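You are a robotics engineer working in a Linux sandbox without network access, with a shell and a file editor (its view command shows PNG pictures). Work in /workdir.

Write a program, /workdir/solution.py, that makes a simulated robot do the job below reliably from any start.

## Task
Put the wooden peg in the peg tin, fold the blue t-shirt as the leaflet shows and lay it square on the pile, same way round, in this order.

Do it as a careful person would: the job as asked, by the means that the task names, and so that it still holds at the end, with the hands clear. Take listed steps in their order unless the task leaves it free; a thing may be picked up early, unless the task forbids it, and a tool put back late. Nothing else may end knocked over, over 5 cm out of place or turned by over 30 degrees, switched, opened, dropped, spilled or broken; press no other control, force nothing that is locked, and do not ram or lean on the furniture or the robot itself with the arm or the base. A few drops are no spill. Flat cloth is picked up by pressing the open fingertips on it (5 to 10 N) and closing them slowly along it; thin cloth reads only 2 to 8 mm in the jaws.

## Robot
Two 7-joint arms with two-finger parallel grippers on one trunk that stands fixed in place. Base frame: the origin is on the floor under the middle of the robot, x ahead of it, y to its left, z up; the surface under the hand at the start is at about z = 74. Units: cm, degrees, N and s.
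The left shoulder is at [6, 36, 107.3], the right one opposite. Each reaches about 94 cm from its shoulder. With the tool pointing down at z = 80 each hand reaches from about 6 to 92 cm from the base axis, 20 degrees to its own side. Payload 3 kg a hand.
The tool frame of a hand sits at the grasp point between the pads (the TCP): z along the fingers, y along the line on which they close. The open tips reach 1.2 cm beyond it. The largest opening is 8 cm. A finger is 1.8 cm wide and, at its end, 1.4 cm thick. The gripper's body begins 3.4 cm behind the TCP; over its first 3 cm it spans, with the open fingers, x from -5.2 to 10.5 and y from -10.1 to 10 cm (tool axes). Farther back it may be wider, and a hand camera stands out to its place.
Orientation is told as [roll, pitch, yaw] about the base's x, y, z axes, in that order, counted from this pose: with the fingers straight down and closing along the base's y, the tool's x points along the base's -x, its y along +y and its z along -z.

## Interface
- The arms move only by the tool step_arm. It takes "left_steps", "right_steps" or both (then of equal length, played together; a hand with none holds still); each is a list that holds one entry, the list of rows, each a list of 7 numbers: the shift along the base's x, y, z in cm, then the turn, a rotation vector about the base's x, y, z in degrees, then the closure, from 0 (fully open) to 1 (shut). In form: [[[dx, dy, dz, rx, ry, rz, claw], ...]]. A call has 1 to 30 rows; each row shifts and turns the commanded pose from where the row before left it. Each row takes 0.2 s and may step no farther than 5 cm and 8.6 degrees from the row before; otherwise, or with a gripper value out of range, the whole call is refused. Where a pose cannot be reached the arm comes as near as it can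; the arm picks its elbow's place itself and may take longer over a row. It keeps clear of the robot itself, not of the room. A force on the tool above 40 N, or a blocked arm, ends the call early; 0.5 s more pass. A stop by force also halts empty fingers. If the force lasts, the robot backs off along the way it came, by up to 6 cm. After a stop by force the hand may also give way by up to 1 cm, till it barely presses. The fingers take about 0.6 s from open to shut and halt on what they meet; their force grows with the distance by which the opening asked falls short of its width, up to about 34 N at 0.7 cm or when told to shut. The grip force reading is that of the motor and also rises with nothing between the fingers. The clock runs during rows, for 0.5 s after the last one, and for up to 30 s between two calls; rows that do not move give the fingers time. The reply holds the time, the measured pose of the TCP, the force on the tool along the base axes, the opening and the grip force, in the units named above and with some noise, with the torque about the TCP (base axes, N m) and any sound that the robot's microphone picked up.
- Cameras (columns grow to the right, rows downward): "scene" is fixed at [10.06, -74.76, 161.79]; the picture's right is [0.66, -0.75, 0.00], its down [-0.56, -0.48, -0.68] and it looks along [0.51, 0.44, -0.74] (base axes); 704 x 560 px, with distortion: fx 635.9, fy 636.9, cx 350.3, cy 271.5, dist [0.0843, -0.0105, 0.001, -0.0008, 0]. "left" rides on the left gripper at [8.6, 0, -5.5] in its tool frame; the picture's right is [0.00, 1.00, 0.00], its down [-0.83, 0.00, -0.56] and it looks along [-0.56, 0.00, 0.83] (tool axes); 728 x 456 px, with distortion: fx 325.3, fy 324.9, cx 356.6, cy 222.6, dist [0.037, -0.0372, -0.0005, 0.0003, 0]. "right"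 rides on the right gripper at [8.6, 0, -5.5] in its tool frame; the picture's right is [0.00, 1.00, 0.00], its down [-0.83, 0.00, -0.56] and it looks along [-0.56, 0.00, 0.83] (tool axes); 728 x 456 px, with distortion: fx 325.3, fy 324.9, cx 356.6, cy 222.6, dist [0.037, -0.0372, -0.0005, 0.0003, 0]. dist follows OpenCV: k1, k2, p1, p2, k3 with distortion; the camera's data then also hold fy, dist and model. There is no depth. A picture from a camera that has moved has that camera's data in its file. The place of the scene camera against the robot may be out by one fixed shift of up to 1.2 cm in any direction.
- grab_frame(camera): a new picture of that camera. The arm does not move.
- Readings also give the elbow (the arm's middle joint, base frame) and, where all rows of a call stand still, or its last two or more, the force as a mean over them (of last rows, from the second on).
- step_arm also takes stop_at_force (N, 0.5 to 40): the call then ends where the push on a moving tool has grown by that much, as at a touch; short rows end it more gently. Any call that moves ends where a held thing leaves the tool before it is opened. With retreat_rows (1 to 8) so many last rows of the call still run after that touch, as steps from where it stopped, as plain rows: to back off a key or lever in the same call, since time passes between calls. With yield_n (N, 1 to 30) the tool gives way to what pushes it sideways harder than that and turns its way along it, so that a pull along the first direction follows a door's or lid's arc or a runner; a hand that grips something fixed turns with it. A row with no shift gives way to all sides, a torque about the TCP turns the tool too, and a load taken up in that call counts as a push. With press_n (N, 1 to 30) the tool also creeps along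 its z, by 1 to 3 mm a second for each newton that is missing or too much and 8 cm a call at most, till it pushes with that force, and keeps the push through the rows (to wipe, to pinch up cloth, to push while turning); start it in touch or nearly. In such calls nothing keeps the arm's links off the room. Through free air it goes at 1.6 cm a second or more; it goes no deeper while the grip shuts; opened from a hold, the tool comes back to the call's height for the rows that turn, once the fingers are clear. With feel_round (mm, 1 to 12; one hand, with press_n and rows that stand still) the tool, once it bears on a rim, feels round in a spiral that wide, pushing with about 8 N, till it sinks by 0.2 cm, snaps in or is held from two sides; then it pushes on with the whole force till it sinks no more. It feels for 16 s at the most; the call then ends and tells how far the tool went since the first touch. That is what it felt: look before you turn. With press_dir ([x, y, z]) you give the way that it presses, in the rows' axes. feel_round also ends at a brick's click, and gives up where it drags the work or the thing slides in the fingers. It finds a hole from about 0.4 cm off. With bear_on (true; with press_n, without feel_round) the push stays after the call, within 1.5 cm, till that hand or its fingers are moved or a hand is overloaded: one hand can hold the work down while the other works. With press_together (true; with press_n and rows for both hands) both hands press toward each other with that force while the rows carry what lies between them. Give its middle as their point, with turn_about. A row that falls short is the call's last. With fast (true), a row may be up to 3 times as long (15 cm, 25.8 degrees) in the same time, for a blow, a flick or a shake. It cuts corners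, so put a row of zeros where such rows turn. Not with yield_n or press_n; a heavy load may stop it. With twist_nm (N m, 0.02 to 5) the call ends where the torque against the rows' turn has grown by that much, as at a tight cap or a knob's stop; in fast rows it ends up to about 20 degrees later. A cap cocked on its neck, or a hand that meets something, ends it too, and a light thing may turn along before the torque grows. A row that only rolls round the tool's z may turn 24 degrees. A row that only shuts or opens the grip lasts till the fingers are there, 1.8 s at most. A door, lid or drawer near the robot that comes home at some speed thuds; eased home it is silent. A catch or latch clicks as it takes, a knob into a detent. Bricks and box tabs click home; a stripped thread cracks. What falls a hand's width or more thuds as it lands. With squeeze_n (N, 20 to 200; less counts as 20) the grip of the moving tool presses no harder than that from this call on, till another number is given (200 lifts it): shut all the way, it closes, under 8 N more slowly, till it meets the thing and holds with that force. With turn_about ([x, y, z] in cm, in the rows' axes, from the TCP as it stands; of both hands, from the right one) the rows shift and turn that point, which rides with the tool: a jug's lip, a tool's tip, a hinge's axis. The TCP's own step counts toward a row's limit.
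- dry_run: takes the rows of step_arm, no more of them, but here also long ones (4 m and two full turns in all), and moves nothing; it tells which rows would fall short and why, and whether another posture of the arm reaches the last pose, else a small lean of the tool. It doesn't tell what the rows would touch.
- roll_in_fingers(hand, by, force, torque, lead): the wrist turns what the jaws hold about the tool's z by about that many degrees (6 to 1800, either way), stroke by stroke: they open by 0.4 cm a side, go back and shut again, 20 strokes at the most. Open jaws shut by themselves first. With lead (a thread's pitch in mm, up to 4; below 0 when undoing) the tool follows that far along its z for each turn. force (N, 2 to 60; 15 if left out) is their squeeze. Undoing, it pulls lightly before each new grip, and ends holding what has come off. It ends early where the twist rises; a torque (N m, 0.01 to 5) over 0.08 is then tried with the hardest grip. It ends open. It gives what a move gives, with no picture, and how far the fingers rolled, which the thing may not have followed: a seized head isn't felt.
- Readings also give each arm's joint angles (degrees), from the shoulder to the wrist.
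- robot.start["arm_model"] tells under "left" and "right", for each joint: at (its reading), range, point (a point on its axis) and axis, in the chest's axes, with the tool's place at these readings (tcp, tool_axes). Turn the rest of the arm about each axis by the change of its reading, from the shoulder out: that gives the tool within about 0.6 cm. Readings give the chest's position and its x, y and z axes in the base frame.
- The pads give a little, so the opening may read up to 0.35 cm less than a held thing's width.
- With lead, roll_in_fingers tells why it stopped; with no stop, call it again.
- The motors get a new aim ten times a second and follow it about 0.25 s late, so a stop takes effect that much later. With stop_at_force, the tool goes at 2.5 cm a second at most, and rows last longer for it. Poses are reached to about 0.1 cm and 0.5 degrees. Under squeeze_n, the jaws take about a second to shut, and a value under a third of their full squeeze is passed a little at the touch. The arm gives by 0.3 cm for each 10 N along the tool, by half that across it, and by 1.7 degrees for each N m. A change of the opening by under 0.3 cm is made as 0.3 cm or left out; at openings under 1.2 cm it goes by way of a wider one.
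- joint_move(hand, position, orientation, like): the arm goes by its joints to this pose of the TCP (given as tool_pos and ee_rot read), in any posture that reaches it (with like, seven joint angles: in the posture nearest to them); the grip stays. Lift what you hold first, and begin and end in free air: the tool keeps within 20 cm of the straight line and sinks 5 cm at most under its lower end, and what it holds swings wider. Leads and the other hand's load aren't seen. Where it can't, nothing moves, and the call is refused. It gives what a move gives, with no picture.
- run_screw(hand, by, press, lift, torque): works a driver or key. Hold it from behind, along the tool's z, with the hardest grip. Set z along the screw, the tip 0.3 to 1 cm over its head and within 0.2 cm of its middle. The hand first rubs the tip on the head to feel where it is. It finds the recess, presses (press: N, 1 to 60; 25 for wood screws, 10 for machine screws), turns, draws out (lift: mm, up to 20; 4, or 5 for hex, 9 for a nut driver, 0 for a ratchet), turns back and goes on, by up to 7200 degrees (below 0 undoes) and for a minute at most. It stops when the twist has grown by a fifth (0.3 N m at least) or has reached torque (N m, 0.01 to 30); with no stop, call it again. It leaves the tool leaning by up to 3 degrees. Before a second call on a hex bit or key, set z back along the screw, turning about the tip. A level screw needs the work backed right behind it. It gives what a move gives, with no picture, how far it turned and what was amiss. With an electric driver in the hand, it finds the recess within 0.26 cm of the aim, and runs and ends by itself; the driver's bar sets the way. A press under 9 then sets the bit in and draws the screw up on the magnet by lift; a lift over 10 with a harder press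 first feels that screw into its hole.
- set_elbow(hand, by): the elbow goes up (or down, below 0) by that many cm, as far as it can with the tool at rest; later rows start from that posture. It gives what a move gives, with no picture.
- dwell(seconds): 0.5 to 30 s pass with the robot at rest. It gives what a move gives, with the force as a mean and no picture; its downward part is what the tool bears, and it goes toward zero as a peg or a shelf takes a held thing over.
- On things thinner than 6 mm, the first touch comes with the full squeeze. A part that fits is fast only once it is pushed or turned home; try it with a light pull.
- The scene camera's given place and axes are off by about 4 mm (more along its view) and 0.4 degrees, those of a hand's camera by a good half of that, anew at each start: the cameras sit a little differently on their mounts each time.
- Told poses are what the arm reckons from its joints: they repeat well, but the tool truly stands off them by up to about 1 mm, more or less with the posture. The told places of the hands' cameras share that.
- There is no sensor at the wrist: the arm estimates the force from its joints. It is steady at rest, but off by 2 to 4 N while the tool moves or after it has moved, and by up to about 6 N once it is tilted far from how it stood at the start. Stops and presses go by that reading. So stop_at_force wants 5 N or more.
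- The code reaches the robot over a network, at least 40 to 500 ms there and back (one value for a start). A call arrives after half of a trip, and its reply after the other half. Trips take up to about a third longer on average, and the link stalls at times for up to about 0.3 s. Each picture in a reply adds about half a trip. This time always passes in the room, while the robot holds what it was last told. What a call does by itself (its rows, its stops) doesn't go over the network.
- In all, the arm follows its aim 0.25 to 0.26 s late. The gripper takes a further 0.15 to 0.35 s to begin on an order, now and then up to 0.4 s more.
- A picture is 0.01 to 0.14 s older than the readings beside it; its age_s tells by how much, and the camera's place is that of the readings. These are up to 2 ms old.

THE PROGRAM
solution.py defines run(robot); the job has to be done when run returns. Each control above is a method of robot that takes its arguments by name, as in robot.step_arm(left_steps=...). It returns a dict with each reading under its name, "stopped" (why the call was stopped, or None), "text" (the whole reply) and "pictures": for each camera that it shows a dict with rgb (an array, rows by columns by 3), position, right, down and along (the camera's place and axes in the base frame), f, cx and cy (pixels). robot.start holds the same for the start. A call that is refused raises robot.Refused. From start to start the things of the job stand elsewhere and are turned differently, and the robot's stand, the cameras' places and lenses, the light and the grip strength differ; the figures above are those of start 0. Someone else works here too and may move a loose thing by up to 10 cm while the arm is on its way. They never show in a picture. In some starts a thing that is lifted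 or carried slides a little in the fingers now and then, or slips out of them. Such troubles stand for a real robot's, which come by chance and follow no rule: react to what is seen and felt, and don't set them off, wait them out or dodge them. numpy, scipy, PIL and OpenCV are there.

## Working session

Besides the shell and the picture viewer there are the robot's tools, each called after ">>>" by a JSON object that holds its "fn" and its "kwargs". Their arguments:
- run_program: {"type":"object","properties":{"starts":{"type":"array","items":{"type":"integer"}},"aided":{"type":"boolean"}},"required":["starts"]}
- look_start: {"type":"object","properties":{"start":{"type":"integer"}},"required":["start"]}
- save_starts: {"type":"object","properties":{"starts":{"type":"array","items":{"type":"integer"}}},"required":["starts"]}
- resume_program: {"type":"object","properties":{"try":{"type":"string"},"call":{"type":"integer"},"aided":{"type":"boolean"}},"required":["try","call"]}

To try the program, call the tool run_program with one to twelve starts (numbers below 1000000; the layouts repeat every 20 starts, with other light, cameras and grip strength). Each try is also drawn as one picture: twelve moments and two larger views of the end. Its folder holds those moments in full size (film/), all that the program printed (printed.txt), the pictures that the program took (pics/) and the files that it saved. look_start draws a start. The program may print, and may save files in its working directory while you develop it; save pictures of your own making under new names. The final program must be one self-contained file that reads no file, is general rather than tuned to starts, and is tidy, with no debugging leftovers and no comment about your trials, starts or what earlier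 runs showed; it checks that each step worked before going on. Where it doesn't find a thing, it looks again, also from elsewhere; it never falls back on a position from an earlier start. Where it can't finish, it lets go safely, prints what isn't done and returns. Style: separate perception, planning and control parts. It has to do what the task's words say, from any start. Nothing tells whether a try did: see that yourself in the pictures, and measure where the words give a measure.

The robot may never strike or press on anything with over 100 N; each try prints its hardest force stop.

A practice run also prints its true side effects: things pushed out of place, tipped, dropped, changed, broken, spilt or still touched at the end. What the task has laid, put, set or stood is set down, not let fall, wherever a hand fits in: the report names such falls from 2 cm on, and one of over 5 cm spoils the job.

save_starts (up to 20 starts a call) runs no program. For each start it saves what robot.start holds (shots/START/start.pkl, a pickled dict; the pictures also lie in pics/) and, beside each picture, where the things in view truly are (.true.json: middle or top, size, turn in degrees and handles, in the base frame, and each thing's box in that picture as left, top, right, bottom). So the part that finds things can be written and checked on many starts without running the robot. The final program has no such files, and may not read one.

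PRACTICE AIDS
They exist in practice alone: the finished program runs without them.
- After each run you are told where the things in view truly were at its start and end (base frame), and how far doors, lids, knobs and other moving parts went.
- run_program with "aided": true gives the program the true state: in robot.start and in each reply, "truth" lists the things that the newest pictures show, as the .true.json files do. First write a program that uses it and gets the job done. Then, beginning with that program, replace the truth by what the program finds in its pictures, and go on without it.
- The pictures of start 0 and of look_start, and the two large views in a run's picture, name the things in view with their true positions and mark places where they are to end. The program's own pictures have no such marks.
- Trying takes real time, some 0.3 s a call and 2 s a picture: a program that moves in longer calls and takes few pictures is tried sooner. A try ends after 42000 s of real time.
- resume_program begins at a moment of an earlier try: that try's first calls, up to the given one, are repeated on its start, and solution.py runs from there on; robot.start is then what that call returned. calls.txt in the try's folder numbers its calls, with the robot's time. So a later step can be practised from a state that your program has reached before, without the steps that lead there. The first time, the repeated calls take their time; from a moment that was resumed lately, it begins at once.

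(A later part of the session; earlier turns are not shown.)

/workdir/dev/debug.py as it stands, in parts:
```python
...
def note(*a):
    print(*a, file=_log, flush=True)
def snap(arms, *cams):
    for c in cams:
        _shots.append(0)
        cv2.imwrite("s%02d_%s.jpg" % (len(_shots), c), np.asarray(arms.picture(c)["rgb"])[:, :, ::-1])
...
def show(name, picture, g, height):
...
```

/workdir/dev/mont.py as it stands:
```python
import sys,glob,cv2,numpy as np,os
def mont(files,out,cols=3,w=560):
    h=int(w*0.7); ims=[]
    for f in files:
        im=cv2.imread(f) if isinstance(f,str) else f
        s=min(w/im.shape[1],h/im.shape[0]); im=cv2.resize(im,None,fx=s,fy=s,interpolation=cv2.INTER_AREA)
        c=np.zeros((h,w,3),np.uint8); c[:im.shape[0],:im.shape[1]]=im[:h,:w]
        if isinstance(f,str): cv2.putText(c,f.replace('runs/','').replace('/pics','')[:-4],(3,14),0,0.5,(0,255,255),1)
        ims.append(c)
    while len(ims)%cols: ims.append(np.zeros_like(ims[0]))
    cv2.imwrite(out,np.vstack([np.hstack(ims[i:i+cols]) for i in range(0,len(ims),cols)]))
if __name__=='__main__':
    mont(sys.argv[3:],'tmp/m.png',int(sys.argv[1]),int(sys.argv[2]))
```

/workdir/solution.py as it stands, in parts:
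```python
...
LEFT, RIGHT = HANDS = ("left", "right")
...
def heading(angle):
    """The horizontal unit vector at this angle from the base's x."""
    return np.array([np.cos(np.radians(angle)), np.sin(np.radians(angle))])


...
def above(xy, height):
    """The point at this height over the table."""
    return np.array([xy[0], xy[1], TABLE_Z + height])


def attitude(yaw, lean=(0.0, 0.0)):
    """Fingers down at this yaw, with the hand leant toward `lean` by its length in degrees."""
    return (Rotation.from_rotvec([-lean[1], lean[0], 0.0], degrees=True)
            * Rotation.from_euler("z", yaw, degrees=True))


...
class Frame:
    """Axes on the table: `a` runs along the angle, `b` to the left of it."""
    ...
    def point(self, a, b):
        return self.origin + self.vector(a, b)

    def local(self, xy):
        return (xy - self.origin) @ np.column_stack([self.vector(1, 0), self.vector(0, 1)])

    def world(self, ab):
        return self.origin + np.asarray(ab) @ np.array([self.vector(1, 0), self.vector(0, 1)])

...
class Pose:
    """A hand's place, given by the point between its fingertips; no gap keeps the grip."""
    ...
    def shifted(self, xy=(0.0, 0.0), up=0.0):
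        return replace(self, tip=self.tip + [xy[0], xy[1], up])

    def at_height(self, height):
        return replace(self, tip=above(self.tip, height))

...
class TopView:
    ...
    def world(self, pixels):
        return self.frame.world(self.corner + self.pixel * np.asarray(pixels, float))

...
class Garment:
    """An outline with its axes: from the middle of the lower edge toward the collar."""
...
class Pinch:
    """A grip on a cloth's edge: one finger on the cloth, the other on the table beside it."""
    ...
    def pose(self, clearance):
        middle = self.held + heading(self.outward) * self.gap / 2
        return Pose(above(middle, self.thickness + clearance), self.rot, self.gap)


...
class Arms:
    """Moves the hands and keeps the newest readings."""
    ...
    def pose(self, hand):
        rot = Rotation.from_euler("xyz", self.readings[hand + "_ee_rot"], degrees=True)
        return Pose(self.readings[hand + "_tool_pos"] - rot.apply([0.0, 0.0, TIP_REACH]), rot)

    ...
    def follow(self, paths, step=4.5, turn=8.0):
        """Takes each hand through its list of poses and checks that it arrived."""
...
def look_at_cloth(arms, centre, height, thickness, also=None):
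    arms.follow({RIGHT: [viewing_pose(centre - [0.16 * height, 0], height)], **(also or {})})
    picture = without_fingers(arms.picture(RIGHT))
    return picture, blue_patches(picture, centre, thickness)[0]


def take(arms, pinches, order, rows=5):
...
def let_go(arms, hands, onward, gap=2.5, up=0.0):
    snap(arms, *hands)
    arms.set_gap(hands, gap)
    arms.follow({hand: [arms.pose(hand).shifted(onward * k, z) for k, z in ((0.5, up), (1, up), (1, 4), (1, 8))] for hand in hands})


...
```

>>> {"fn": "run_program", "kwargs": {"starts": [0,1,2,4,9,16,7,13], "aided": true}}

```text
start 0: the program ran to its end; ended at 173 s after 99 calls; force stops 0; side effects: none; picture: runs/006_start0/film.png
truly, at the start (base frame, cm): wooden peg middle [58.9, 17.7, 74.8], turned 1.0 degrees; peg tin middle [49.2, 19.0, 76.5], turned 58.0 degrees; blue t-shirt middle [55.1, -14.4, 74.2], its own corners (two of the hem, then the upper outer ends) [[33.2, -32.7, 74.2], [30.8, 0.5, 74.2], [64.8, 11.6, 74.3], [68.4, -38.8, 74.3]], the middle of its top edge [75.3, -13.0, 74.2], 100% lying open; folded blue t-shirt middle [48.3, -51.1, 77.1], turned -99.0 degrees; folded blue t-shirt middle [49.2, -51.4, 75.0], turned -101.0 degrees
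truly, at the end (base frame, cm): wooden peg middle [58.9, 17.7, 74.8], turned 1.0 degrees; peg tin middle [49.2, 19.0, 76.5], turned 58.0 degrees; blue t-shirt middle [49.1, -51.4, 80.1], its own corners (two of the hem, then the upper outer ends) [[58.5, -46.7, 78.6], [54.2, -60.4, 79.1], [52.5, -49.6, 82.2], [51.9, -56.2, 80.1]], the middle of its top edge [58.3, -52.1, 78.3], 24% lying open; folded blue t-shirt middle [48.3, -51.1, 77.1], turned -99.0 degrees; folded blue t-shirt middle [49.2, -51.4, 75.0], turned -101.0 degrees; t-shirt leaflet middle [87.1, -52.2, 87.3], turned -93.0 degrees

start 1: the program ran to its end; ended at 8 s after 4 calls; force stops 0; side effects: none; picture: runs/006_start1/film.png
truly, at the start (base frame, cm): wooden peg middle [31.2, 8.4, 74.8], turned -30.0 degrees; peg tin middle [68.1, 12.4, 76.5], turned 160.0 degrees; blue t-shirt middle [46.6, -20.0, 74.2], its own corners (two of the hem, then the upper outer ends) [[24.5, -38.0, 74.2], [22.5, -4.8, 74.2], [56.5, 5.9, 74.3], [59.6, -44.4, 74.3]], the middle of its top edge [66.9, -18.7, 74.2], 100% lying open; folded blue t-shirt middle [51.8, -62.7, 77.1], turned -69.0 degrees; folded blue t-shirt middle [52.6, -61.8, 75.0], turned -72.0 degrees; t-shirt leaflet middle [79.9, -60.7, 87.3], turned -88.0 degrees
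truly, at the end (base frame, cm): wooden peg middle [31.2, 8.4, 74.8], turned -30.0 degrees; peg tin middle [68.1, 12.4, 76.5], turned 160.0 degrees; blue t-shirt middle [46.6, -20.0, 74.2], its own corners (two of the hem, then the upper outer ends) [[24.5, -38.0, 74.2], [22.5, -4.8, 74.2], [56.5, 5.9, 74.3], [59.6, -44.4, 74.3]], the middle of its top edge [66.9, -18.7, 74.2], 100% lying open
EXC JobError("the left hand didn't get where it was sent")

start 2: the program ran to its end; ended at 151 s after 99 calls; force stops 0; side effects: none; picture: runs/006_start2/film.png
truly, at the start (base frame, cm): wooden peg middle [37.3, 8.0, 74.8], turned 110.0 degrees; peg tin middle [67.5, 10.2, 76.5], turned 12.0 degrees; blue t-shirt middle [48.5, -26.3, 74.2], its own corners (two of the hem, then the upper outer ends) [[25.7, -43.4, 74.2], [25.0, -10.1, 74.2], [59.5, -0.8, 74.3], [60.5, -51.3, 74.3]], the middle of its top edge [68.8, -25.9, 74.2], 100% lying open; t-shirt leaflet middle [80.7, -59.9, 87.3], turned -87.0 degrees; folded blue t-shirt middle [50.5, -66.4, 77.1], turned -109.0 degrees
truly, at the end (base frame, cm): wooden peg middle [37.3, 8.0, 74.8], turned 110.0 degrees; peg tin middle [67.5, 10.2, 76.5], turned 12.0 degrees; blue t-shirt middle [52.0, -66.8, 80.0], its own corners (two of the hem, then the upper outer ends) [[60.7, -65.2, 79.8], [55.2, -73.5, 78.3], [56.7, -63.4, 81.3], [55.8, -71.9, 80.4]], the middle of its top edge [61.0, -70.9, 79.5], 26% lying open; folded blue t-shirt middle [50.5, -66.4, 77.1], turned -109.0 degrees; folded blue t-shirt middle [51.5, -66.1, 75.0], turned -111.0 degrees; t-shirt leaflet middle [80.7, -59.9, 87.3], turned -87.0 degrees

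start 4: the program ran to its end; ended at 6 s after 4 calls; force stops 0; side effects: none; picture: runs/006_start4/film.png
truly, at the start (base frame, cm): wooden peg middle [31.1, 19.8, 74.8], turned 63.0 degrees; peg tin middle [41.5, 8.0, 76.5], turned 134.0 degrees; blue t-shirt middle [48.1, -18.1, 74.2], its own corners (two of the hem, then the upper outer ends) [[26.4, -36.6, 74.2], [23.7, -3.4, 74.2], [57.5, 7.9, 74.3], [61.6, -42.4, 74.3]], the middle of its top edge [68.3, -16.5, 74.2], 100% lying open; t-shirt leaflet middle [81.6, -50.6, 87.3], turned -92.0 degrees; folded blue t-shirt middle [40.0, -60.0, 77.1], turned -107.0 degrees; folded blue t-shirt middle [40.9, -59.8, 75.0], turned -110.0 degrees
truly, at the end (base frame, cm): wooden peg middle [31.1, 19.8, 74.8], turned 63.0 degrees; peg tin middle [41.5, 8.0, 76.5], turned 134.0 degrees; blue t-shirt middle [48.1, -18.1, 74.2], its own corners (two of the hem, then the upper outer ends) [[26.4, -36.6, 74.2], [23.7, -3.4, 74.2], [57.5, 7.9, 74.3], [61.6, -42.4, 74.3]], the middle of its top edge [68.3, -16.5, 74.2], 100% lying open
EXC JobError("the left hand didn't get where it was sent")

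start 9: the program ran to its end; ended at 18 s after 15 calls; force stops 0; side effects: sr tee is still touched; picture: runs/006_start9/film.png
truly, at the start (base frame, cm): wooden peg middle [36.3, -3.6, 74.8], turned -163.0 degrees; peg tin middle [64.4, 6.1, 76.5], turned 36.0 degrees; blue t-shirt middle [54.1, -30.9, 74.2], its own corners (two of the hem, then the upper outer ends) [[32.8, -49.9, 74.2], [29.4, -16.7, 74.2], [62.9, -4.6, 74.3], [68.1, -54.8, 74.3]], the middle of its top edge [74.3, -28.8, 74.2], 100% lying open; folded blue t-shirt middle [45.5, -68.8, 77.1], turned -121.0 degrees; folded blue t-shirt middle [46.4, -68.5, 75.0], turned -124.0 degrees
truly, at the end (base frame, cm): wooden peg middle [36.3, -3.6, 74.8], turned -163.0 degrees; peg tin middle [64.4, 6.1, 76.5], turned 36.0 degrees; blue t-shirt middle [54.2, -31.1, 74.5], its own corners (two of the hem, then the upper outer ends) [[32.8, -49.9, 74.2], [29.7, -16.9, 74.2], [61.4, -9.0, 79.8], [68.2, -54.8, 74.2]], the middle of its top edge [74.3, -28.8, 74.2], 100% lying open
EXC JobError('stopped in row 4 (left hand): the held thing left the tool; the commanded pose is now the measured one')

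start 16: the program ran to its end; ended at 7 s after 4 calls; force stops 0; side effects: none; picture: runs/006_start16/film.png
truly, at the start (base frame, cm): wooden peg middle [45.5, 19.9, 74.8], turned 160.0 degrees; peg tin middle [57.4, 2.2, 76.5], turned 166.0 degrees; blue t-shirt middle [62.9, -25.6, 74.2], its own corners (two of the hem, then the upper outer ends) [[40.3, -43.0, 74.2], [39.2, -9.7, 74.2], [73.6, 0.1, 74.3], [75.2, -50.4, 74.3]], the middle of its top edge [83.2, -24.9, 74.2], 100% lying open; folded blue t-shirt middle [56.4, -65.6, 77.1], turned -100.0 degrees; folded blue t-shirt middle [57.4, -65.8, 75.0], turned -103.0 degrees
truly, at the end (base frame, cm): wooden peg middle [45.5, 19.9, 74.8], turned 160.0 degrees; peg tin middle [57.4, 2.2, 76.5], turned 166.0 degrees; blue t-shirt middle [62.9, -25.6, 74.2], its own corners (two of the hem, then the upper outer ends) [[40.3, -43.0, 74.2], [39.2, -9.7, 74.2], [73.6, 0.1, 74.3], [75.2, -50.4, 74.3]], the middle of its top edge [83.2, -24.9, 74.2], 100% lying open
EXC JobError("the left hand didn't get where it was sent")

start 7: the program ran to its end; ended at 6 s after 4 calls; force stops 0; side effects: none; picture: runs/006_start7/film.png
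truly, at the start (base frame, cm): wooden peg middle [40.4, 10.1, 74.8], turned 101.0 degrees; peg tin middle [65.8, 18.1, 76.5], turned -130.0 degrees; blue t-shirt middle [47.9, -24.4, 74.2], its own corners (two of the hem, then the upper outer ends) [[26.7, -43.5, 74.2], [23.1, -10.4, 74.2], [56.6, 1.9, 74.3], [62.1, -48.3, 74.3]], the middle of its top edge [68.1, -22.2, 74.2], 100% lying open; folded blue t-shirt middle [53.2, -62.9, 77.1], turned -82.0 degrees
truly, at the end (base frame, cm): wooden peg middle [40.4, 10.1, 74.8], turned 101.0 degrees; peg tin middle [65.8, 18.1, 76.5], turned -130.0 degrees; blue t-shirt middle [47.9, -24.4, 74.2], its own corners (two of the hem, then the upper outer ends) [[26.7, -43.5, 74.2], [23.1, -10.4, 74.2], [56.6, 1.9, 74.3], [62.1, -48.3, 74.3]], the middle of its top edge [68.1, -22.2, 74.2], 100% lying open
EXC JobError("the left hand didn't get where it was sent")

start 13: the program ran to its end; ended at 8 s after 4 calls; force stops 0; side effects: none; picture: runs/006_start13/film.png
truly, at the start (base frame, cm): wooden peg middle [55.0, 8.1, 74.8], turned 0.0 degrees; peg tin middle [66.2, 23.1, 76.5], turned 12.0 degrees; blue t-shirt middle [60.1, -24.4, 74.2], its own corners (two of the hem, then the upper outer ends) [[38.2, -42.7, 74.2], [35.8, -9.5, 74.2], [69.8, 1.6, 74.3], [73.4, -48.8, 74.3]], the middle of its top edge [80.3, -23.0, 74.2], 100% lying open
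truly, at the end (base frame, cm): wooden peg middle [55.0, 8.1, 74.8], turned 0.0 degrees; peg tin middle [66.2, 23.1, 76.5], turned 12.0 degrees; blue t-shirt middle [60.1, -24.4, 74.2], its own corners (two of the hem, then the upper outer ends) [[38.2, -42.7, 74.2], [35.8, -9.5, 74.2], [69.8, 1.6, 74.3], [73.4, -48.8, 74.3]], the middle of its top edge [80.3, -23.0, 74.2], 100% lying open
EXC JobError("the left hand didn't get where it was sent")
```

```bash
cd /workdir; for d in runs/006*; do echo == $d; grep -h -E "SHOW|!!|offset|Error" $d/log.txt | cut -c1-330; done
```

```text
== runs/006_start0
SHOW survey [ 31.51 -15.85] ang 3.8 len 44.46 left 16.56..16.45 right -16.56..-16.45 hemang -0.3
edge offset left 0.0
edge offset right -0.23124999999999973
SHOW fold1 [ 31.45 -15.96] ang 4.0 len 44.66 left 11.38..8.49 right -16.53..-16.53 hemang 0.1
SHOW slid [ 34.79 -14.56] ang 3.2 len 44.54 left 11.22..8.71 right -16.53..-16.54 hemang 0.8
edge offset left 0.050000000000000266
edge offset right -0.2999999999999998
SHOW pile [ 36.9  -49.21] ang -8.8 len 21.88 left 8.70..9.21 right -8.75..-9.07 hemang -0.4
SHOW fold2 [ 34.71 -13.58] ang 1.9 len 44.28 left 10.02..8.54 right -9.99..-8.68 hemang -0.5
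edge offset left -0.48906249999999973
edge offset right -0.3671875
SHOW fold3 [ 56.28 -12.6 ] ang 1.8 len 22.44 left 9.64..9.63 right -9.69..-9.51 hemang 0.1
edge offset right -0.3203125
SHOW end [ 36.9  -49.21] ang -8.8 len 21.88 left 8.70..9.21 right -8.75..-9.07 hemang -0.4
== runs/006_start1
SHOW survey [ 23.51 -21.07] ang 3.4 len 44.49 left 16.46..16.46 right -16.46..-16.46 hemang -0.1
   !! ['left hand out of reach, approached as far as the arm can: row 3 (row 3: the arm would meet the other arm; short by 3.4 cm and 1.0 degrees)']
    raise JobError(f"the {hand} hand didn't get where it was sent")
<run_path>.JobError: the left hand didn't get where it was sent
== runs/006_start13
SHOW survey [ 36.56 -25.81] ang 3.8 len 44.30 left 16.43..16.43 right -16.43..-16.43 hemang -0.0
   !! ['left hand out of reach, approached as far as the arm can: row 8 (row 8: the arm would meet the other arm; short by 1.1 cm and 0.0 degrees)']
    raise JobError(f"the {hand} hand didn't get where it was sent")
<run_path>.JobError: the left hand didn't get where it was sent
== runs/006_start16
SHOW survey [ 39.7  -26.54] ang 1.7 len 44.17 left 16.39..16.25 right -16.39..-16.25 hemang 0.2
   !! ['left hand out of reach, approached as far as the arm can: row 8 (row 8: the arm would meet the other arm; short by 2.3 cm and 0.0 degrees)']
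    raise JobError(f"the {hand} hand didn't get where it was sent")
<run_path>.JobError: the left hand didn't get where it was sent
== runs/006_start2
SHOW survey [ 25.04 -26.64] ang 1.3 len 44.68 left 16.52..16.60 right -16.52..-16.60 hemang -0.3
edge offset left 0.15000000000000036
edge offset right -0.060937499999999645
SHOW fold1 [ 24.85 -26.49] ang 1.2 len 44.76 left 9.66..9.34 right -16.54..-16.54 hemang -0.1
SHOW slid [ 35.02 -15.41] ang 4.8 len 44.56 left 10.09..9.25 right -16.54..-16.54 hemang 0.5
edge offset left 0.050000000000000266
edge offset right -0.09999999999999964
SHOW pile [ 39.72 -62.83] ang -18.3 len 21.94 left 8.68..9.24 right -8.72..-9.17 hemang 0.1
SHOW fold2 [ 34.95 -15.01] ang 4.4 len 44.44 left 9.62..9.31 right -9.59..-9.31 hemang 0.1
edge offset left -0.25
edge offset right -0.16874999999999973
SHOW fold3 [ 56.77 -13.75] ang 4.6 len 22.54 left 9.63..9.38 right -9.72..-9.31 hemang -0.5
edge offset right 0.09218750000000009
SHOW end [ 39.72 -62.83] ang -18.3 len 21.94 left 8.68..9.24 right -8.72..-9.17 hemang 0.1
== runs/006_start4
SHOW survey [ 24.96 -19.82] ang 4.6 len 44.82 left 16.51..16.56 right -16.51..-16.56 hemang 0.0
   !! ['left hand out of reach, approached as far as the arm can: row 2 (row 2: the arm would meet the other arm; short by 1.5 cm and 0.0 degrees)']
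    raise JobError(f"the {hand} hand didn't get where it was sent")
<run_path>.JobError: the left hand didn't get where it was sent
== runs/006_start7
SHOW survey [ 24.65 -26.96] ang 6.3 len 44.25 left 16.34..16.48 right -16.34..-16.48 hemang -0.2
   !! ['left hand out of reach, approached as far as the arm can: row 4 (row 4: the arm would meet the other arm; short by 2.7 cm and 1.0 degrees)']
    raise JobError(f"the {hand} hand didn't get where it was sent")
<run_path>.JobError: the left hand didn't get where it was sent
== runs/006_start9
SHOW survey [ 30.86 -33.13] ang 5.8 len 44.70 left 16.50..16.53 right -16.50..-16.54 hemang -0.3
edge offset left 0.15000000000000036
edge offset right 0.14531250000000018
   !! ['stopped in row 4 (left hand): the held thing left the tool; the commanded pose is now the measured one']
    raise JobError(stopped)
<run_path>.JobError: stopped in row 4 (left hand): the held thing left the tool; the commanded pose is now the measured one
```

```bash
cd /workdir; f=""; for s in 0 2; do d=runs/006_start$s; f="$f $d/o02* $d/o03* $d/o05* $d/o06* $d/o04* $d/o07*"; done; sed -i 's/h=int(w\*0.7)/h=int(w*float(os.environ.get("AR",0.7)))/' dev/mont.py; AR=1 python3 dev/mont.py 6 320 $f; cp tmp/m.png tmp/m2.png;  python3 dev/mont.py 5 400 $(ls runs/006_start2/s[0-9]*.jpg | tail -n 17) $(ls runs/006_start0/s[0-9]*.jpg | tail -n 8)
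```

```text
(no output)
```

View /workdir/tmp/m2.png

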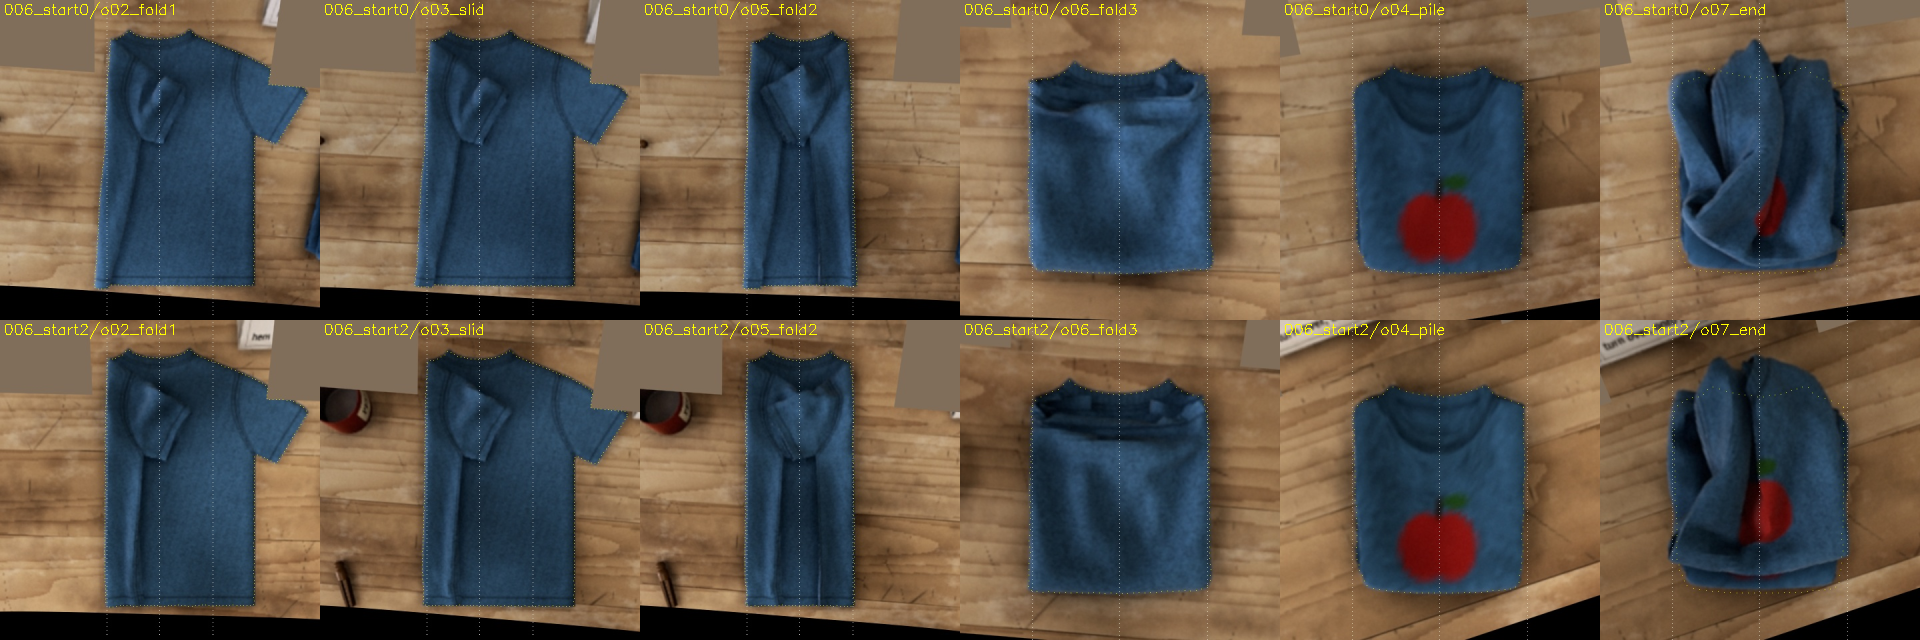

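View /workdir/tmp/m.png

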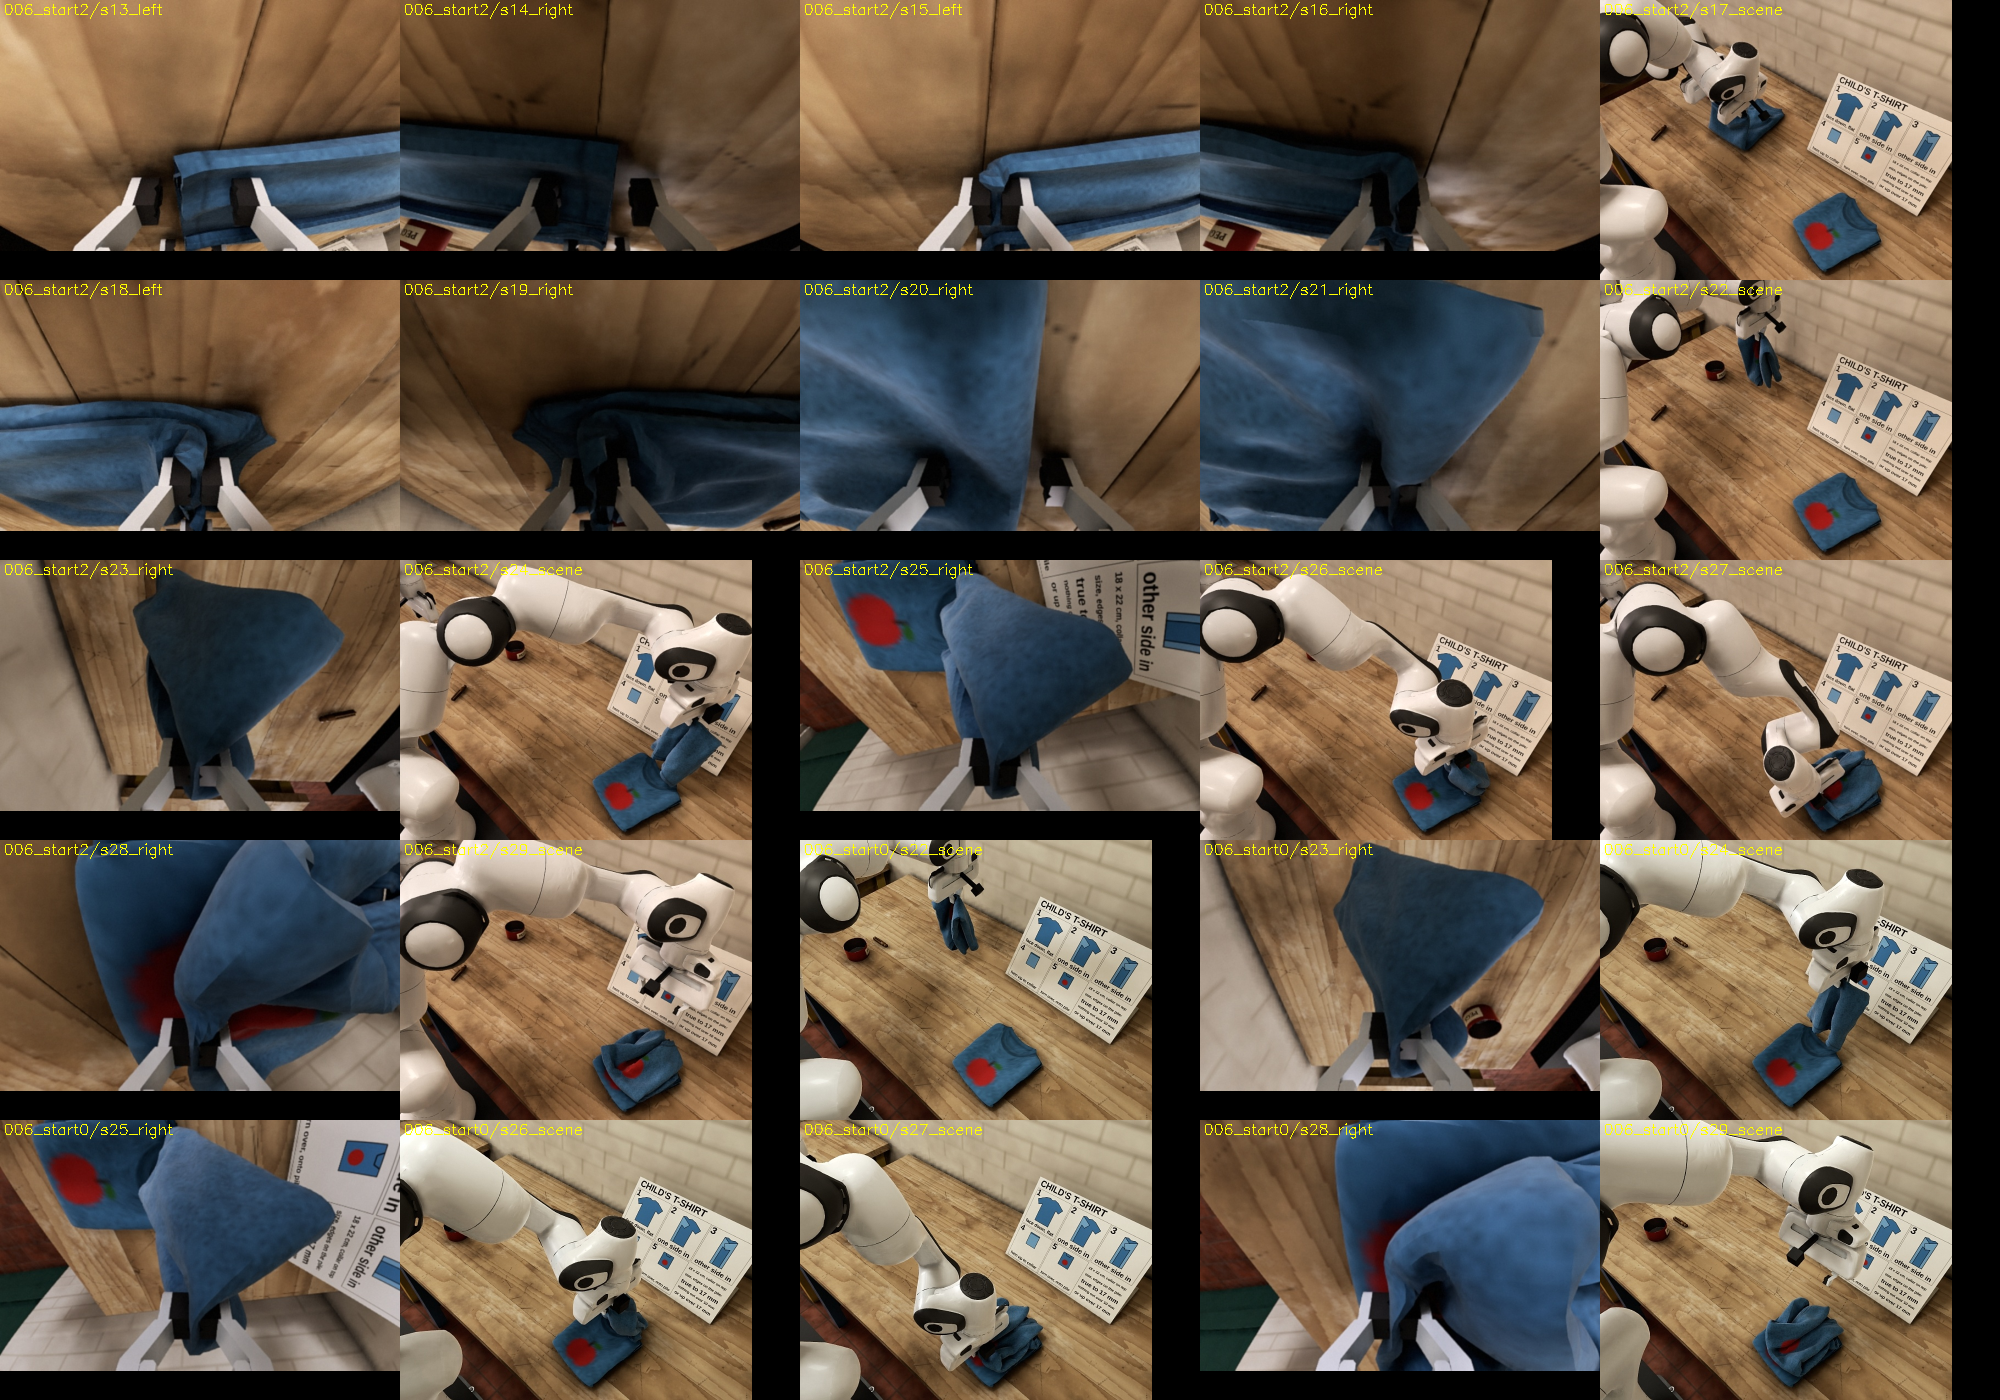

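```bash
cd /workdir; for s in 1 16 4; do grep -h "^t=" runs/006_start$s/log.txt | cut -c1-300; done; echo; for s in 9 0 2; do grep -h -E "/(pinch|press) " runs/006_start$s/log.txt | sed 's/ q\[[^]]*\]//g' | cut -c1-300; done; echo; tail -n 22 runs/006_start2/log.txt | cut -c1-160; sed -n '72,82p' runs/006_start2/calls.txt;  python3 dev/mont.py 5 400 runs/006_start9/s01* runs/006_start9/s03* runs/006_start0/s0[135]*  runs/006_start2/s0[1356]* runs/006_start2/s12*
```

```text
t=2.0 run/job/follow | l [42.0, 26.1, 96.0] [0, 0, 0] F[2, 1, 1] gap 8.00 gf 0 q[9, -22, 7, 158, 4, 44, 13] | r [47.8, -30.0, 122.8] [0, 20, 0] F[1, -1, -1] gap 8.00 gf 0 q[2, -10, 4, 103, 3, 107, 7]
t=6.2 fold_side/take/follow | r [52.8, 4.1, 83.5] [-5, 0, 36] F[-1, 0, 1] gap 8.00 gf 0 q[26, 31, 16, 111, -21, 41, 20]
t=7.8 fold_side/take/follow | l [37.9, 18.5, 92.9] [-1, 0, 1] F[0, -1, 1] gap 8.00 gf 0 q[16, -20, 14, 161, 9, 38, 23]
t=1.6 run/job/follow | l [42.0, 26.0, 96.0] [0, 0, 0] F[1, -1, 0] gap 7.99 gf 0 q[16, -22, 0, 158, 0, 44, 15] | r [47.9, -30.1, 122.8] [0, 20, 0] F[0, -1, 0] gap 7.99 gf 0 q[1, -10, 6, 103, 3, 107, 6]
t=4.8 fold_side/take/follow | r [66.4, -4.8, 83.5] [-5, 1, 58] F[1, 0, 0] gap 7.99 gf 0 q[16, 39, 14, 98, -19, 44, -18]
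t=7.0 fold_side/take/follow | l [41.7, -4.7, 85.5] [-4, 0, 1] F[0, -1, -1] gap 7.99 gf 0 q[32, 17, 15, 132, -3, 29, 51]
t=1.8 run/job/follow | l [42.1, 26.0, 96.0] [0, 0, 0] F[0, -1, 1] gap 7.99 gf 0 q[9, -22, 6, 158, 4, 44, 13] | r [47.7, -30.0, 122.7] [0, 20, 0] F[0, 1, 0] gap 7.99 gf 0 q[5, -10, 2, 103, 3, 107, 7]
t=5.0 fold_side/take/follow | r [53.9, 5.9, 83.5] [-5, 0, 37] F[-2, -2, 1] gap 7.99 gf 0 q[28, 34, 15, 106, -19, 43, 18]
t=6.0 fold_side/take/follow | l [39.2, 20.5, 93.7] [-1, 0, 1] F[1, 1, -1] gap 7.99 gf 0 q[14, -21, 12, 160, 7, 40, 20]

t=12.9 fold_side/take/press | l [31.8, -17.1, 74.3] [-7, 0, 6] F[-2, 3, 8] gap 3.23 gf 1 | r [59.3, -6.8, 74.4] [-7, 0, 38] F[-2, 0, 7] gap 3.27 gf 1
t=16.3 fold_side/take/pinch | l [31.9, -18.6, 74.1] [-7, 0, 6] F[-2, 4, 4] gap 0.00 gf 19 | r [60.2, -7.9, 74.2] [-7, 0, 37] F[-2, 0, 6] gap 0.17 gf 25
t=14.5 fold_side/take/press | l [33.0, 0.0, 74.3] [-5, 0, 4] F[-2, 0, 7] gap 3.21 gf 0 | r [60.9, 9.3, 74.3] [-5, 0, 36] F[-3, 0, 7] gap 3.21 gf 0
t=18.2 fold_side/take/pinch | l [33.1, -1.5, 74.2] [-5, 0, 4] F[0, 1, 6] gap 0.08 gf 1 | r [61.9, 8.2, 74.2] [-5, 0, 36] F[-2, 3, 7] gap 0.27 gf 5
t=44.5 job/slide/press | l [34.4, -9.8, 74.5] [0, 0, 4] F[0, 0, 4] gap 1.49 gf 0 | r [66.9, -7.4, 74.5] [0, 0, 4] F[0, -1, 5] gap 1.46 gf 0
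t=65.2 fold_side/take/press | l [38.2, -30.1, 74.3] [5, 0, 3] F[-3, 0, 7] gap 3.21 gf 0 | r [66.8, -35.9, 74.3] [5, 0, -30] F[0, 0, 5] gap 3.16 gf 0
t=68.9 fold_side/take/pinch | l [38.1, -28.8, 74.2] [5, 0, 3] F[0, -3, 6] gap 0.38 gf 34 | r [67.7, -34.8, 74.2] [5, 0, -30] F[-2, -3, 7] gap 0.41 gf 14
t=101.6 job/take/press | l [35.9, -7.2, 74.6] [8, -12, -89] F[-1, 3, 7] gap 3.46 gf 0 | r [36.3, -20.0, 74.6] [-8, -12, 93] F[-1, -3, 5] gap 3.43 gf 0
t=105.3 job/take/pinch | l [37.4, -7.2, 74.6] [8, -12, -89] F[-2, -1, 6] gap 0.51 gf 8 | r [37.8, -19.9, 74.5] [-8, -12, 93] F[-1, -1, 6] gap 0.49 gf 4
t=135.3 job/take/press | r [58.2, -12.5, 74.6] [-9, 0, 92] F[-2, -1, 8] gap 4.27 gf 0
t=138.9 job/take/pinch | r [60.2, -12.4, 74.6] [-9, 0, 92] F[-3, 0, 6] gap 0.54 gf 6
t=13.3 fold_side/take/press | l [27.1, -11.0, 74.3] [-4, 0, 2] F[-1, 2, 7] gap 3.60 gf 1 | r [55.7, -3.0, 74.3] [-5, 0, 34] F[-3, 0, 5] gap 3.60 gf 0
t=16.1 fold_side/take/pinch | l [27.3, -12.6, 74.2] [-5, 0, 2] F[1, 2, 7] gap 0.23 gf 39 | r [56.7, -4.3, 74.2] [-5, 0, 33] F[-3, 3, 7] gap 0.33 gf 4
t=42.7 job/slide/press | l [28.1, -20.5, 74.5] [0, 0, 1] F[0, 0, 4] gap 1.52 gf 0 | r [60.8, -19.7, 74.5] [0, 0, 1] F[-3, 1, 6] gap 1.55 gf 1
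t=62.2 fold_side/take/press | l [38.7, -30.7, 74.3] [4, 0, 5] F[-2, 3, 8] gap 3.58 gf 0 | r [67.8, -35.9, 74.3] [4, 0, -28] F[-1, 2, 7] gap 3.58 gf 0
t=64.9 fold_side/take/pinch | l [38.7, -29.2, 74.2] [5, 0, 4] F[1, -3, 7] gap 0.47 gf 9 | r [68.7, -34.5, 74.2] [5, 0, -28] F[-1, -1, 7] gap 0.38 gf 4
t=94.7 job/take/press | l [35.9, -8.5, 74.7] [8, -12, -86] F[-2, 3, 7] gap 3.83 gf 1 | r [36.8, -21.2, 74.6] [-8, -12, 95] F[-3, -2, 8] gap 3.75 gf 0
t=97.6 job/take/pinch | l [37.7, -8.5, 74.5] [8, -12, -86] F[-2, 0, 5] gap 0.55 gf 9 | r [38.5, -21.0, 74.5] [-8, -12, 95] F[-4, 0, 5] gap 0.40 gf 15
t=118.9 job/take/press | r [58.7, -13.5, 74.6] [-9, 0, 94] F[-4, 1, 9] gap 5.00 gf 1
t=122.4 job/take/pinch | r [61.1, -13.4, 74.5] [-9, 0, 94] F[-4, 1, 6] gap 0.42 gf 39

t=97.6 job/take/pinch | l [37.7, -8.5, 74.5] [8, -12, -86] F[-2, 0, 5] gap 0.55 gf 9 q[53, 33, -1, 134, -15, -2, -18] | r [38.5, -21.0, 74.5] [-8, -12, 95] F[-4
t=100.2 run/job/follow | l [55.7, -6.8, 88.9] [4, -12, -86] F[0, -2, 0] gap 0.53 gf 9 q[22, 27, 18, 113, -4, 30, -44] | r [56.8, -19.8, 89.1] [-4, -12, 95] F[-1
t=102.8 run/job/follow | l [73.8, -5.5, 76.7] [0, -12, -86] F[1, -2, 0] gap 0.53 gf 9 q[20, 66, 15, 60, -5, 48, -56] | r [74.8, -18.5, 76.7] [0, -12, 94] F[-1, 
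t=104.4 job/let_go/set_gap | l [73.8, -5.5, 76.7] [0, -12, -86] F[1, -1, 0] gap 2.52 gf 0 q[20, 66, 15, 60, -5, 48, -56] | r [74.7, -18.5, 76.7] [0, -12, 94] F[
t=106.0 job/let_go/follow | l [76.8, -5.3, 84.7] [0, -12, -86] F[0, -1, 0] gap 2.52 gf 0 q[21, 66, 16, 48, -5, 60, -57] | r [77.7, -18.2, 84.6] [0, -12, 94] F[0
t=107.4 run/job/follow | l [71.7, 8.7, 92.7] [0, -12, -86] F[1, -1, -1] gap 2.52 gf 0 q[4, 35, 19, 92, 0, 49, -66]
t=110.5 job/look_at_cloth/follow | r [70.6, -12.2, 102.8] [0, 20, 0] F[-1, 0, -1] gap 7.97 gf 0 q[37, 51, -38, 50, 32, 106, 9] | l [42.1, 26.0, 96.1] [0, 0, 0] 
SHOW fold3 [ 56.77 -13.75] ang 4.6 len 22.54 left 9.63..9.38 right -9.72..-9.31 hemang -0.5
t=114.1 job/take/follow | r [58.4, -13.7, 85.4] [-9, 0, 95] F[-2, 1, -2] gap 7.97 gf 0 q[53, 22, -28, 130, 17, 23, -83]
t=115.1 job/take/follow | r [58.4, -13.7, 78.8] [-9, 0, 94] F[0, 1, -2] gap 7.97 gf 0 q[48, 31, -22, 127, 25, 17, -88]
edge offset right 0.09218750000000009
t=117.0 job/take/follow | r [58.5, -13.6, 76.0] [-9, 0, 94] F[-1, 1, 0] gap 4.97 gf 0 q[45, 35, -18, 126, 27, 14, -89]
t=118.9 job/take/press | r [58.7, -13.5, 74.6] [-9, 0, 94] F[-4, 1, 9] gap 5.00 gf 1 q[44, 37, -16, 124, 27, 13, -90]
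t=122.4 job/take/pinch | r [61.1, -13.4, 74.5] [-9, 0, 94] F[-4, 1, 6] gap 0.42 gf 39 q[42, 39, -17, 120, 26, 15, -89]
t=126.9 run/job/follow | r [73.7, -12.4, 100.0] [0, 0, 95] F[0, 1, -1] gap 0.42 gf 39 q[39, 36, -26, 78, 16, 69, -84]
t=137.0 run/job/follow | r [62.9, -70.5, 100.4] [0, 0, -108] F[0, 0, -2] gap 0.42 gf 38 q[12, 35, -54, 94, 30, 68, 59]
t=140.5 run/job/follow | r [53.0, -67.2, 90.0] [10, 0, -108] F[1, 0, -1] gap 0.42 gf 39 q[22, 22, -55, 130, 39, 33, 47]
t=143.7 run/job/follow | r [43.7, -64.2, 80.0] [25, 0, -109] F[0, 1, -1] gap 0.42 gf 39 q[5, 23, -34, 141, 111, 16, -23]
t=145.3 job/let_go/set_gap | r [43.7, -64.1, 80.0] [25, 0, -109] F[0, 0, -1] gap 4.03 gf 0 q[5, 23, -34, 141, 111, 16, -23]
t=146.9 job/let_go/follow | r [39.4, -62.7, 88.0] [25, 0, -109] F[-2, 0, -1] gap 4.03 gf 0 q[6, -1, -35, 156, 80, 4, 0]
t=150.6 job/look_at_cloth/follow | r [53.5, -66.0, 104.8] [0, 20, 0] F[0, 2, -2] gap 8.00 gf 0 q[-5, 16, -27, 100, -3, 84, -31]
SHOW end [ 39.72 -62.83] ang -18.3 len 21.94 left 8.68..9.24 right -8.72..-9.17 hemang 0.1
72 107.4 s step_arm
73 110.5 s step_arm
74 110.8 s grab_frame
75 114.1 s step_arm
76 115.1 s step_arm
77 115.2 s grab_frame
78 117.0 s step_arm
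79 118.9 s step_arm
80 119.0 s grab_frame
81 122.4 s step_arm
82 122.4 s grab_frame
```

View /workdir/tmp/m.png

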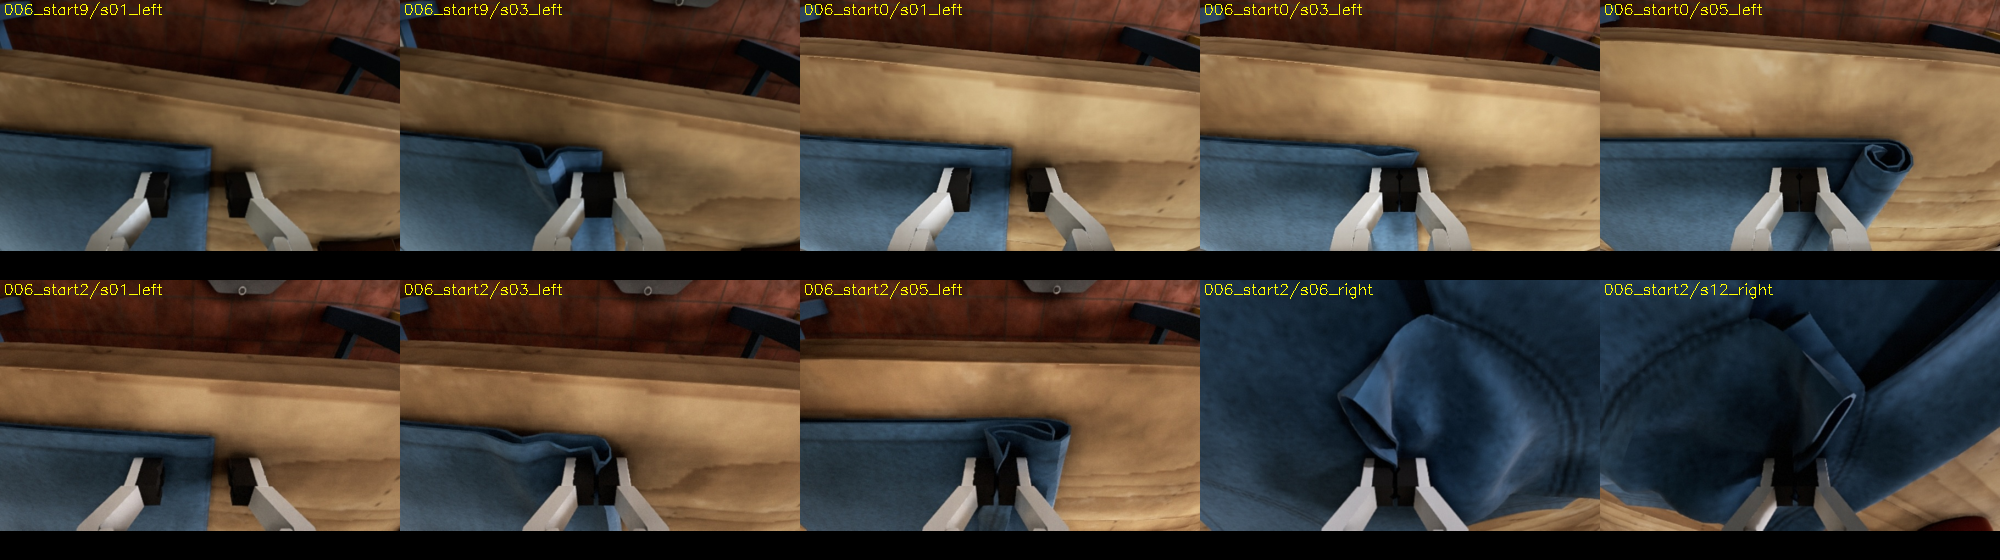

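```bash
cd /workdir; cat > dev/flip1.py <<'EOF'

def flip_test(robot):
    arms = Arms(robot)
    f = Frame(np.array([56.77, -13.75]), 4.6); L, W = 22.5, 9.6
    g = Frame(np.array([39.72, -62.83]), -18.3); top = 4.2
    bite = 5.0; phi = 139.0
    out = f.angle + phi
    spy = Pose(above((42, 14), 22), attitude(-45, -45 * heading(-45)), 8.0)
    arms.follow({LEFT: [spy.shifted((-4, 6))]})
    pinch = Pinch(f.point(0.3, W - 0.2), out, bite, 2.4, attitude(out - 90, 6 * heading(out)))
    pinch = take(arms, {RIGHT: pinch}, (RIGHT,), 7)[RIGHT]
    held = f.local(pinch.held); d = np.array([L / 2, 0]) - held; d /= np.linalg.norm(d)
    hang = (np.array([L - 2, -W]) - held) @ d
    note("held", held, d, hang)
    path = []
    for part in np.linspace(0, 1, 9)[1:]:
        cos, sin = heading(90 * part)
        path.append(Pose(above(f.world(held + 0.6 * hang * (1 - cos) * d), 0.6 + hang * sin), attitude(out - 90, 6 * (1 - part) * heading(out))))
    path.append(path[-1].at_height(hang + 7))
    arms.follow({RIGHT: path[:3]}, step=2.5)
    snap(arms, "scene", LEFT)
    arms.follow({RIGHT: path[3:]}, step=2.5)
    snap(arms, "scene", LEFT, RIGHT)
    held2, d2 = held * [1, -1], d * [1, -1]; out2 = g.angle - phi; yaw2 = out2 + 90
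    here = arms.pose(RIGHT); s0 = hang + 1.0
    arms.follow({RIGHT: [Pose(above(here.tip[:2] * (1 - k) + g.world(held2 + s0 * d2) * k, hang + 7), attitude((out - 90) * (1 - k) + yaw2 * k)) for k in (1 - np.cos(np.linspace(0, np.pi, 26)[1:])) / 2]})
    snap(arms, "scene", RIGHT)
    z0 = top + hang - 0.5
    path = [Pose(above(g.world(held2 + s0 * d2), z0), attitude(yaw2))]
    for part in np.linspace(0, 1, 13)[1:]:
        cos, sin = heading(90 * part)
        k = 0.5
        path.append(Pose(above(g.world(held2 + s0 * (1 - k * sin - (1 - k) * part) * d2), top + 1.8 + (z0 - top - 1.8) * (k * cos + (1 - k) * (1 - part))),
                         attitude(yaw2, 25 * part * heading(out2))))
    arms.follow({RIGHT: path[:6]}, step=2.5)
    snap(arms, "scene")
    arms.follow({RIGHT: path[6:]}, step=2.5)
    snap(arms, "scene")
    let_go(arms, (RIGHT,), 5 * heading(out2), 4.0, 0.8)
    picture, outline = look_at_cloth(arms, g.point(15, 0), 40, 4.6)
    show("end", picture, Garment(outline, g), 5.2)
    snap(arms, "scene")
    note([t for t in robot.grab_frame(camera="right")["truth"] if t["name"] == "blue t-shirt"])
_run = flip_test
VARIANTS = {}
EOF
cat src/*.py dev/debug.py dev/flip1.py > solution.py
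```

```text
(no output)
```

>>> {"fn": "resume_program", "kwargs": {"try": "006_start2", "call": 73, "aided": true}}

```text
start 2: the program ran to its end; ended at 147 s after 30 calls; force stops 0; side effects: none; picture: runs/007_start2/film.png
truly, at the start (base frame, cm): wooden peg middle [37.3, 8.0, 74.8], turned 110.0 degrees; peg tin middle [67.5, 10.2, 76.5], turned 12.0 degrees; blue t-shirt middle [48.5, -26.3, 74.2], its own corners (two of the hem, then the upper outer ends) [[25.7, -43.4, 74.2], [25.0, -10.1, 74.2], [59.5, -0.8, 74.3], [60.5, -51.3, 74.3]], the middle of its top edge [68.8, -25.9, 74.2], 100% lying open; t-shirt leaflet middle [80.7, -59.9, 87.3], turned -87.0 degrees; folded blue t-shirt middle [50.5, -66.4, 77.1], turned -109.0 degrees
truly, at the end (base frame, cm): wooden peg middle [37.3, 8.0, 74.8], turned 110.0 degrees; peg tin middle [67.5, 10.2, 76.5], turned 12.0 degrees; blue t-shirt middle [52.5, -63.8, 79.0], its own corners (two of the hem, then the upper outer ends) [[65.3, -63.1, 75.5], [58.2, -69.8, 78.8], [55.1, -60.0, 80.8], [63.5, -54.3, 74.2]], the middle of its top edge [62.6, -65.8, 78.8], 30% lying open; folded blue t-shirt middle [50.5, -66.4, 77.1], turned -109.0 degrees; folded blue t-shirt middle [51.5, -66.1, 75.0], turned -111.0 degrees; t-shirt leaflet middle [80.7, -59.9, 87.3], turned -87.0 degrees
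```

```bash
cd /workdir; d=$(ls -d runs/* | tail -n 1); echo $d; grep -v "^t=" $d/log.txt | cut -c1-500; grep pinch $d/log.txt; python3 dev/mont.py 5 400 $d/s[0-9]*.jpg $d/o*.jpg
```

```text
runs/007_start2
layout 4 {}
edge offset right -0.546875
held [4.4862797  5.76092257] [ 0.76128574 -0.64841655] 22.151293327479788
SHOW end [ 39.72 -62.83] ang -18.3 len 23.65 left 7.30..20.41 right -8.33..-8.69 hemang 0.0
[{'name': 'blue t-shirt', 'centre': [52.5, -63.8, 79.0], 'corners': [[40.2, -67.1, 79.6], [47.8, -73.6, 79.1], [65.5, -64.0, 76.1], [60.8, -48.6, 75.3]], 'top_z': 82.3, 'own_corners': [[65.3, -63.1, 75.5], [58.2, -69.8, 78.8], [55.1, -60.0, 80.8], [63.5, -54.3, 74.2]], 'lies_open': 0.3, 'neck': [62.6, -65.8, 78.8]}]
t=123.6 flip_test/take/pinch | r [60.7, -7.4, 74.7] [-6, 0, 54] F[-4, 3, 6] gap 0.80 gf 18 q[57, 45, -27, 111, 28, 29, -42]
```

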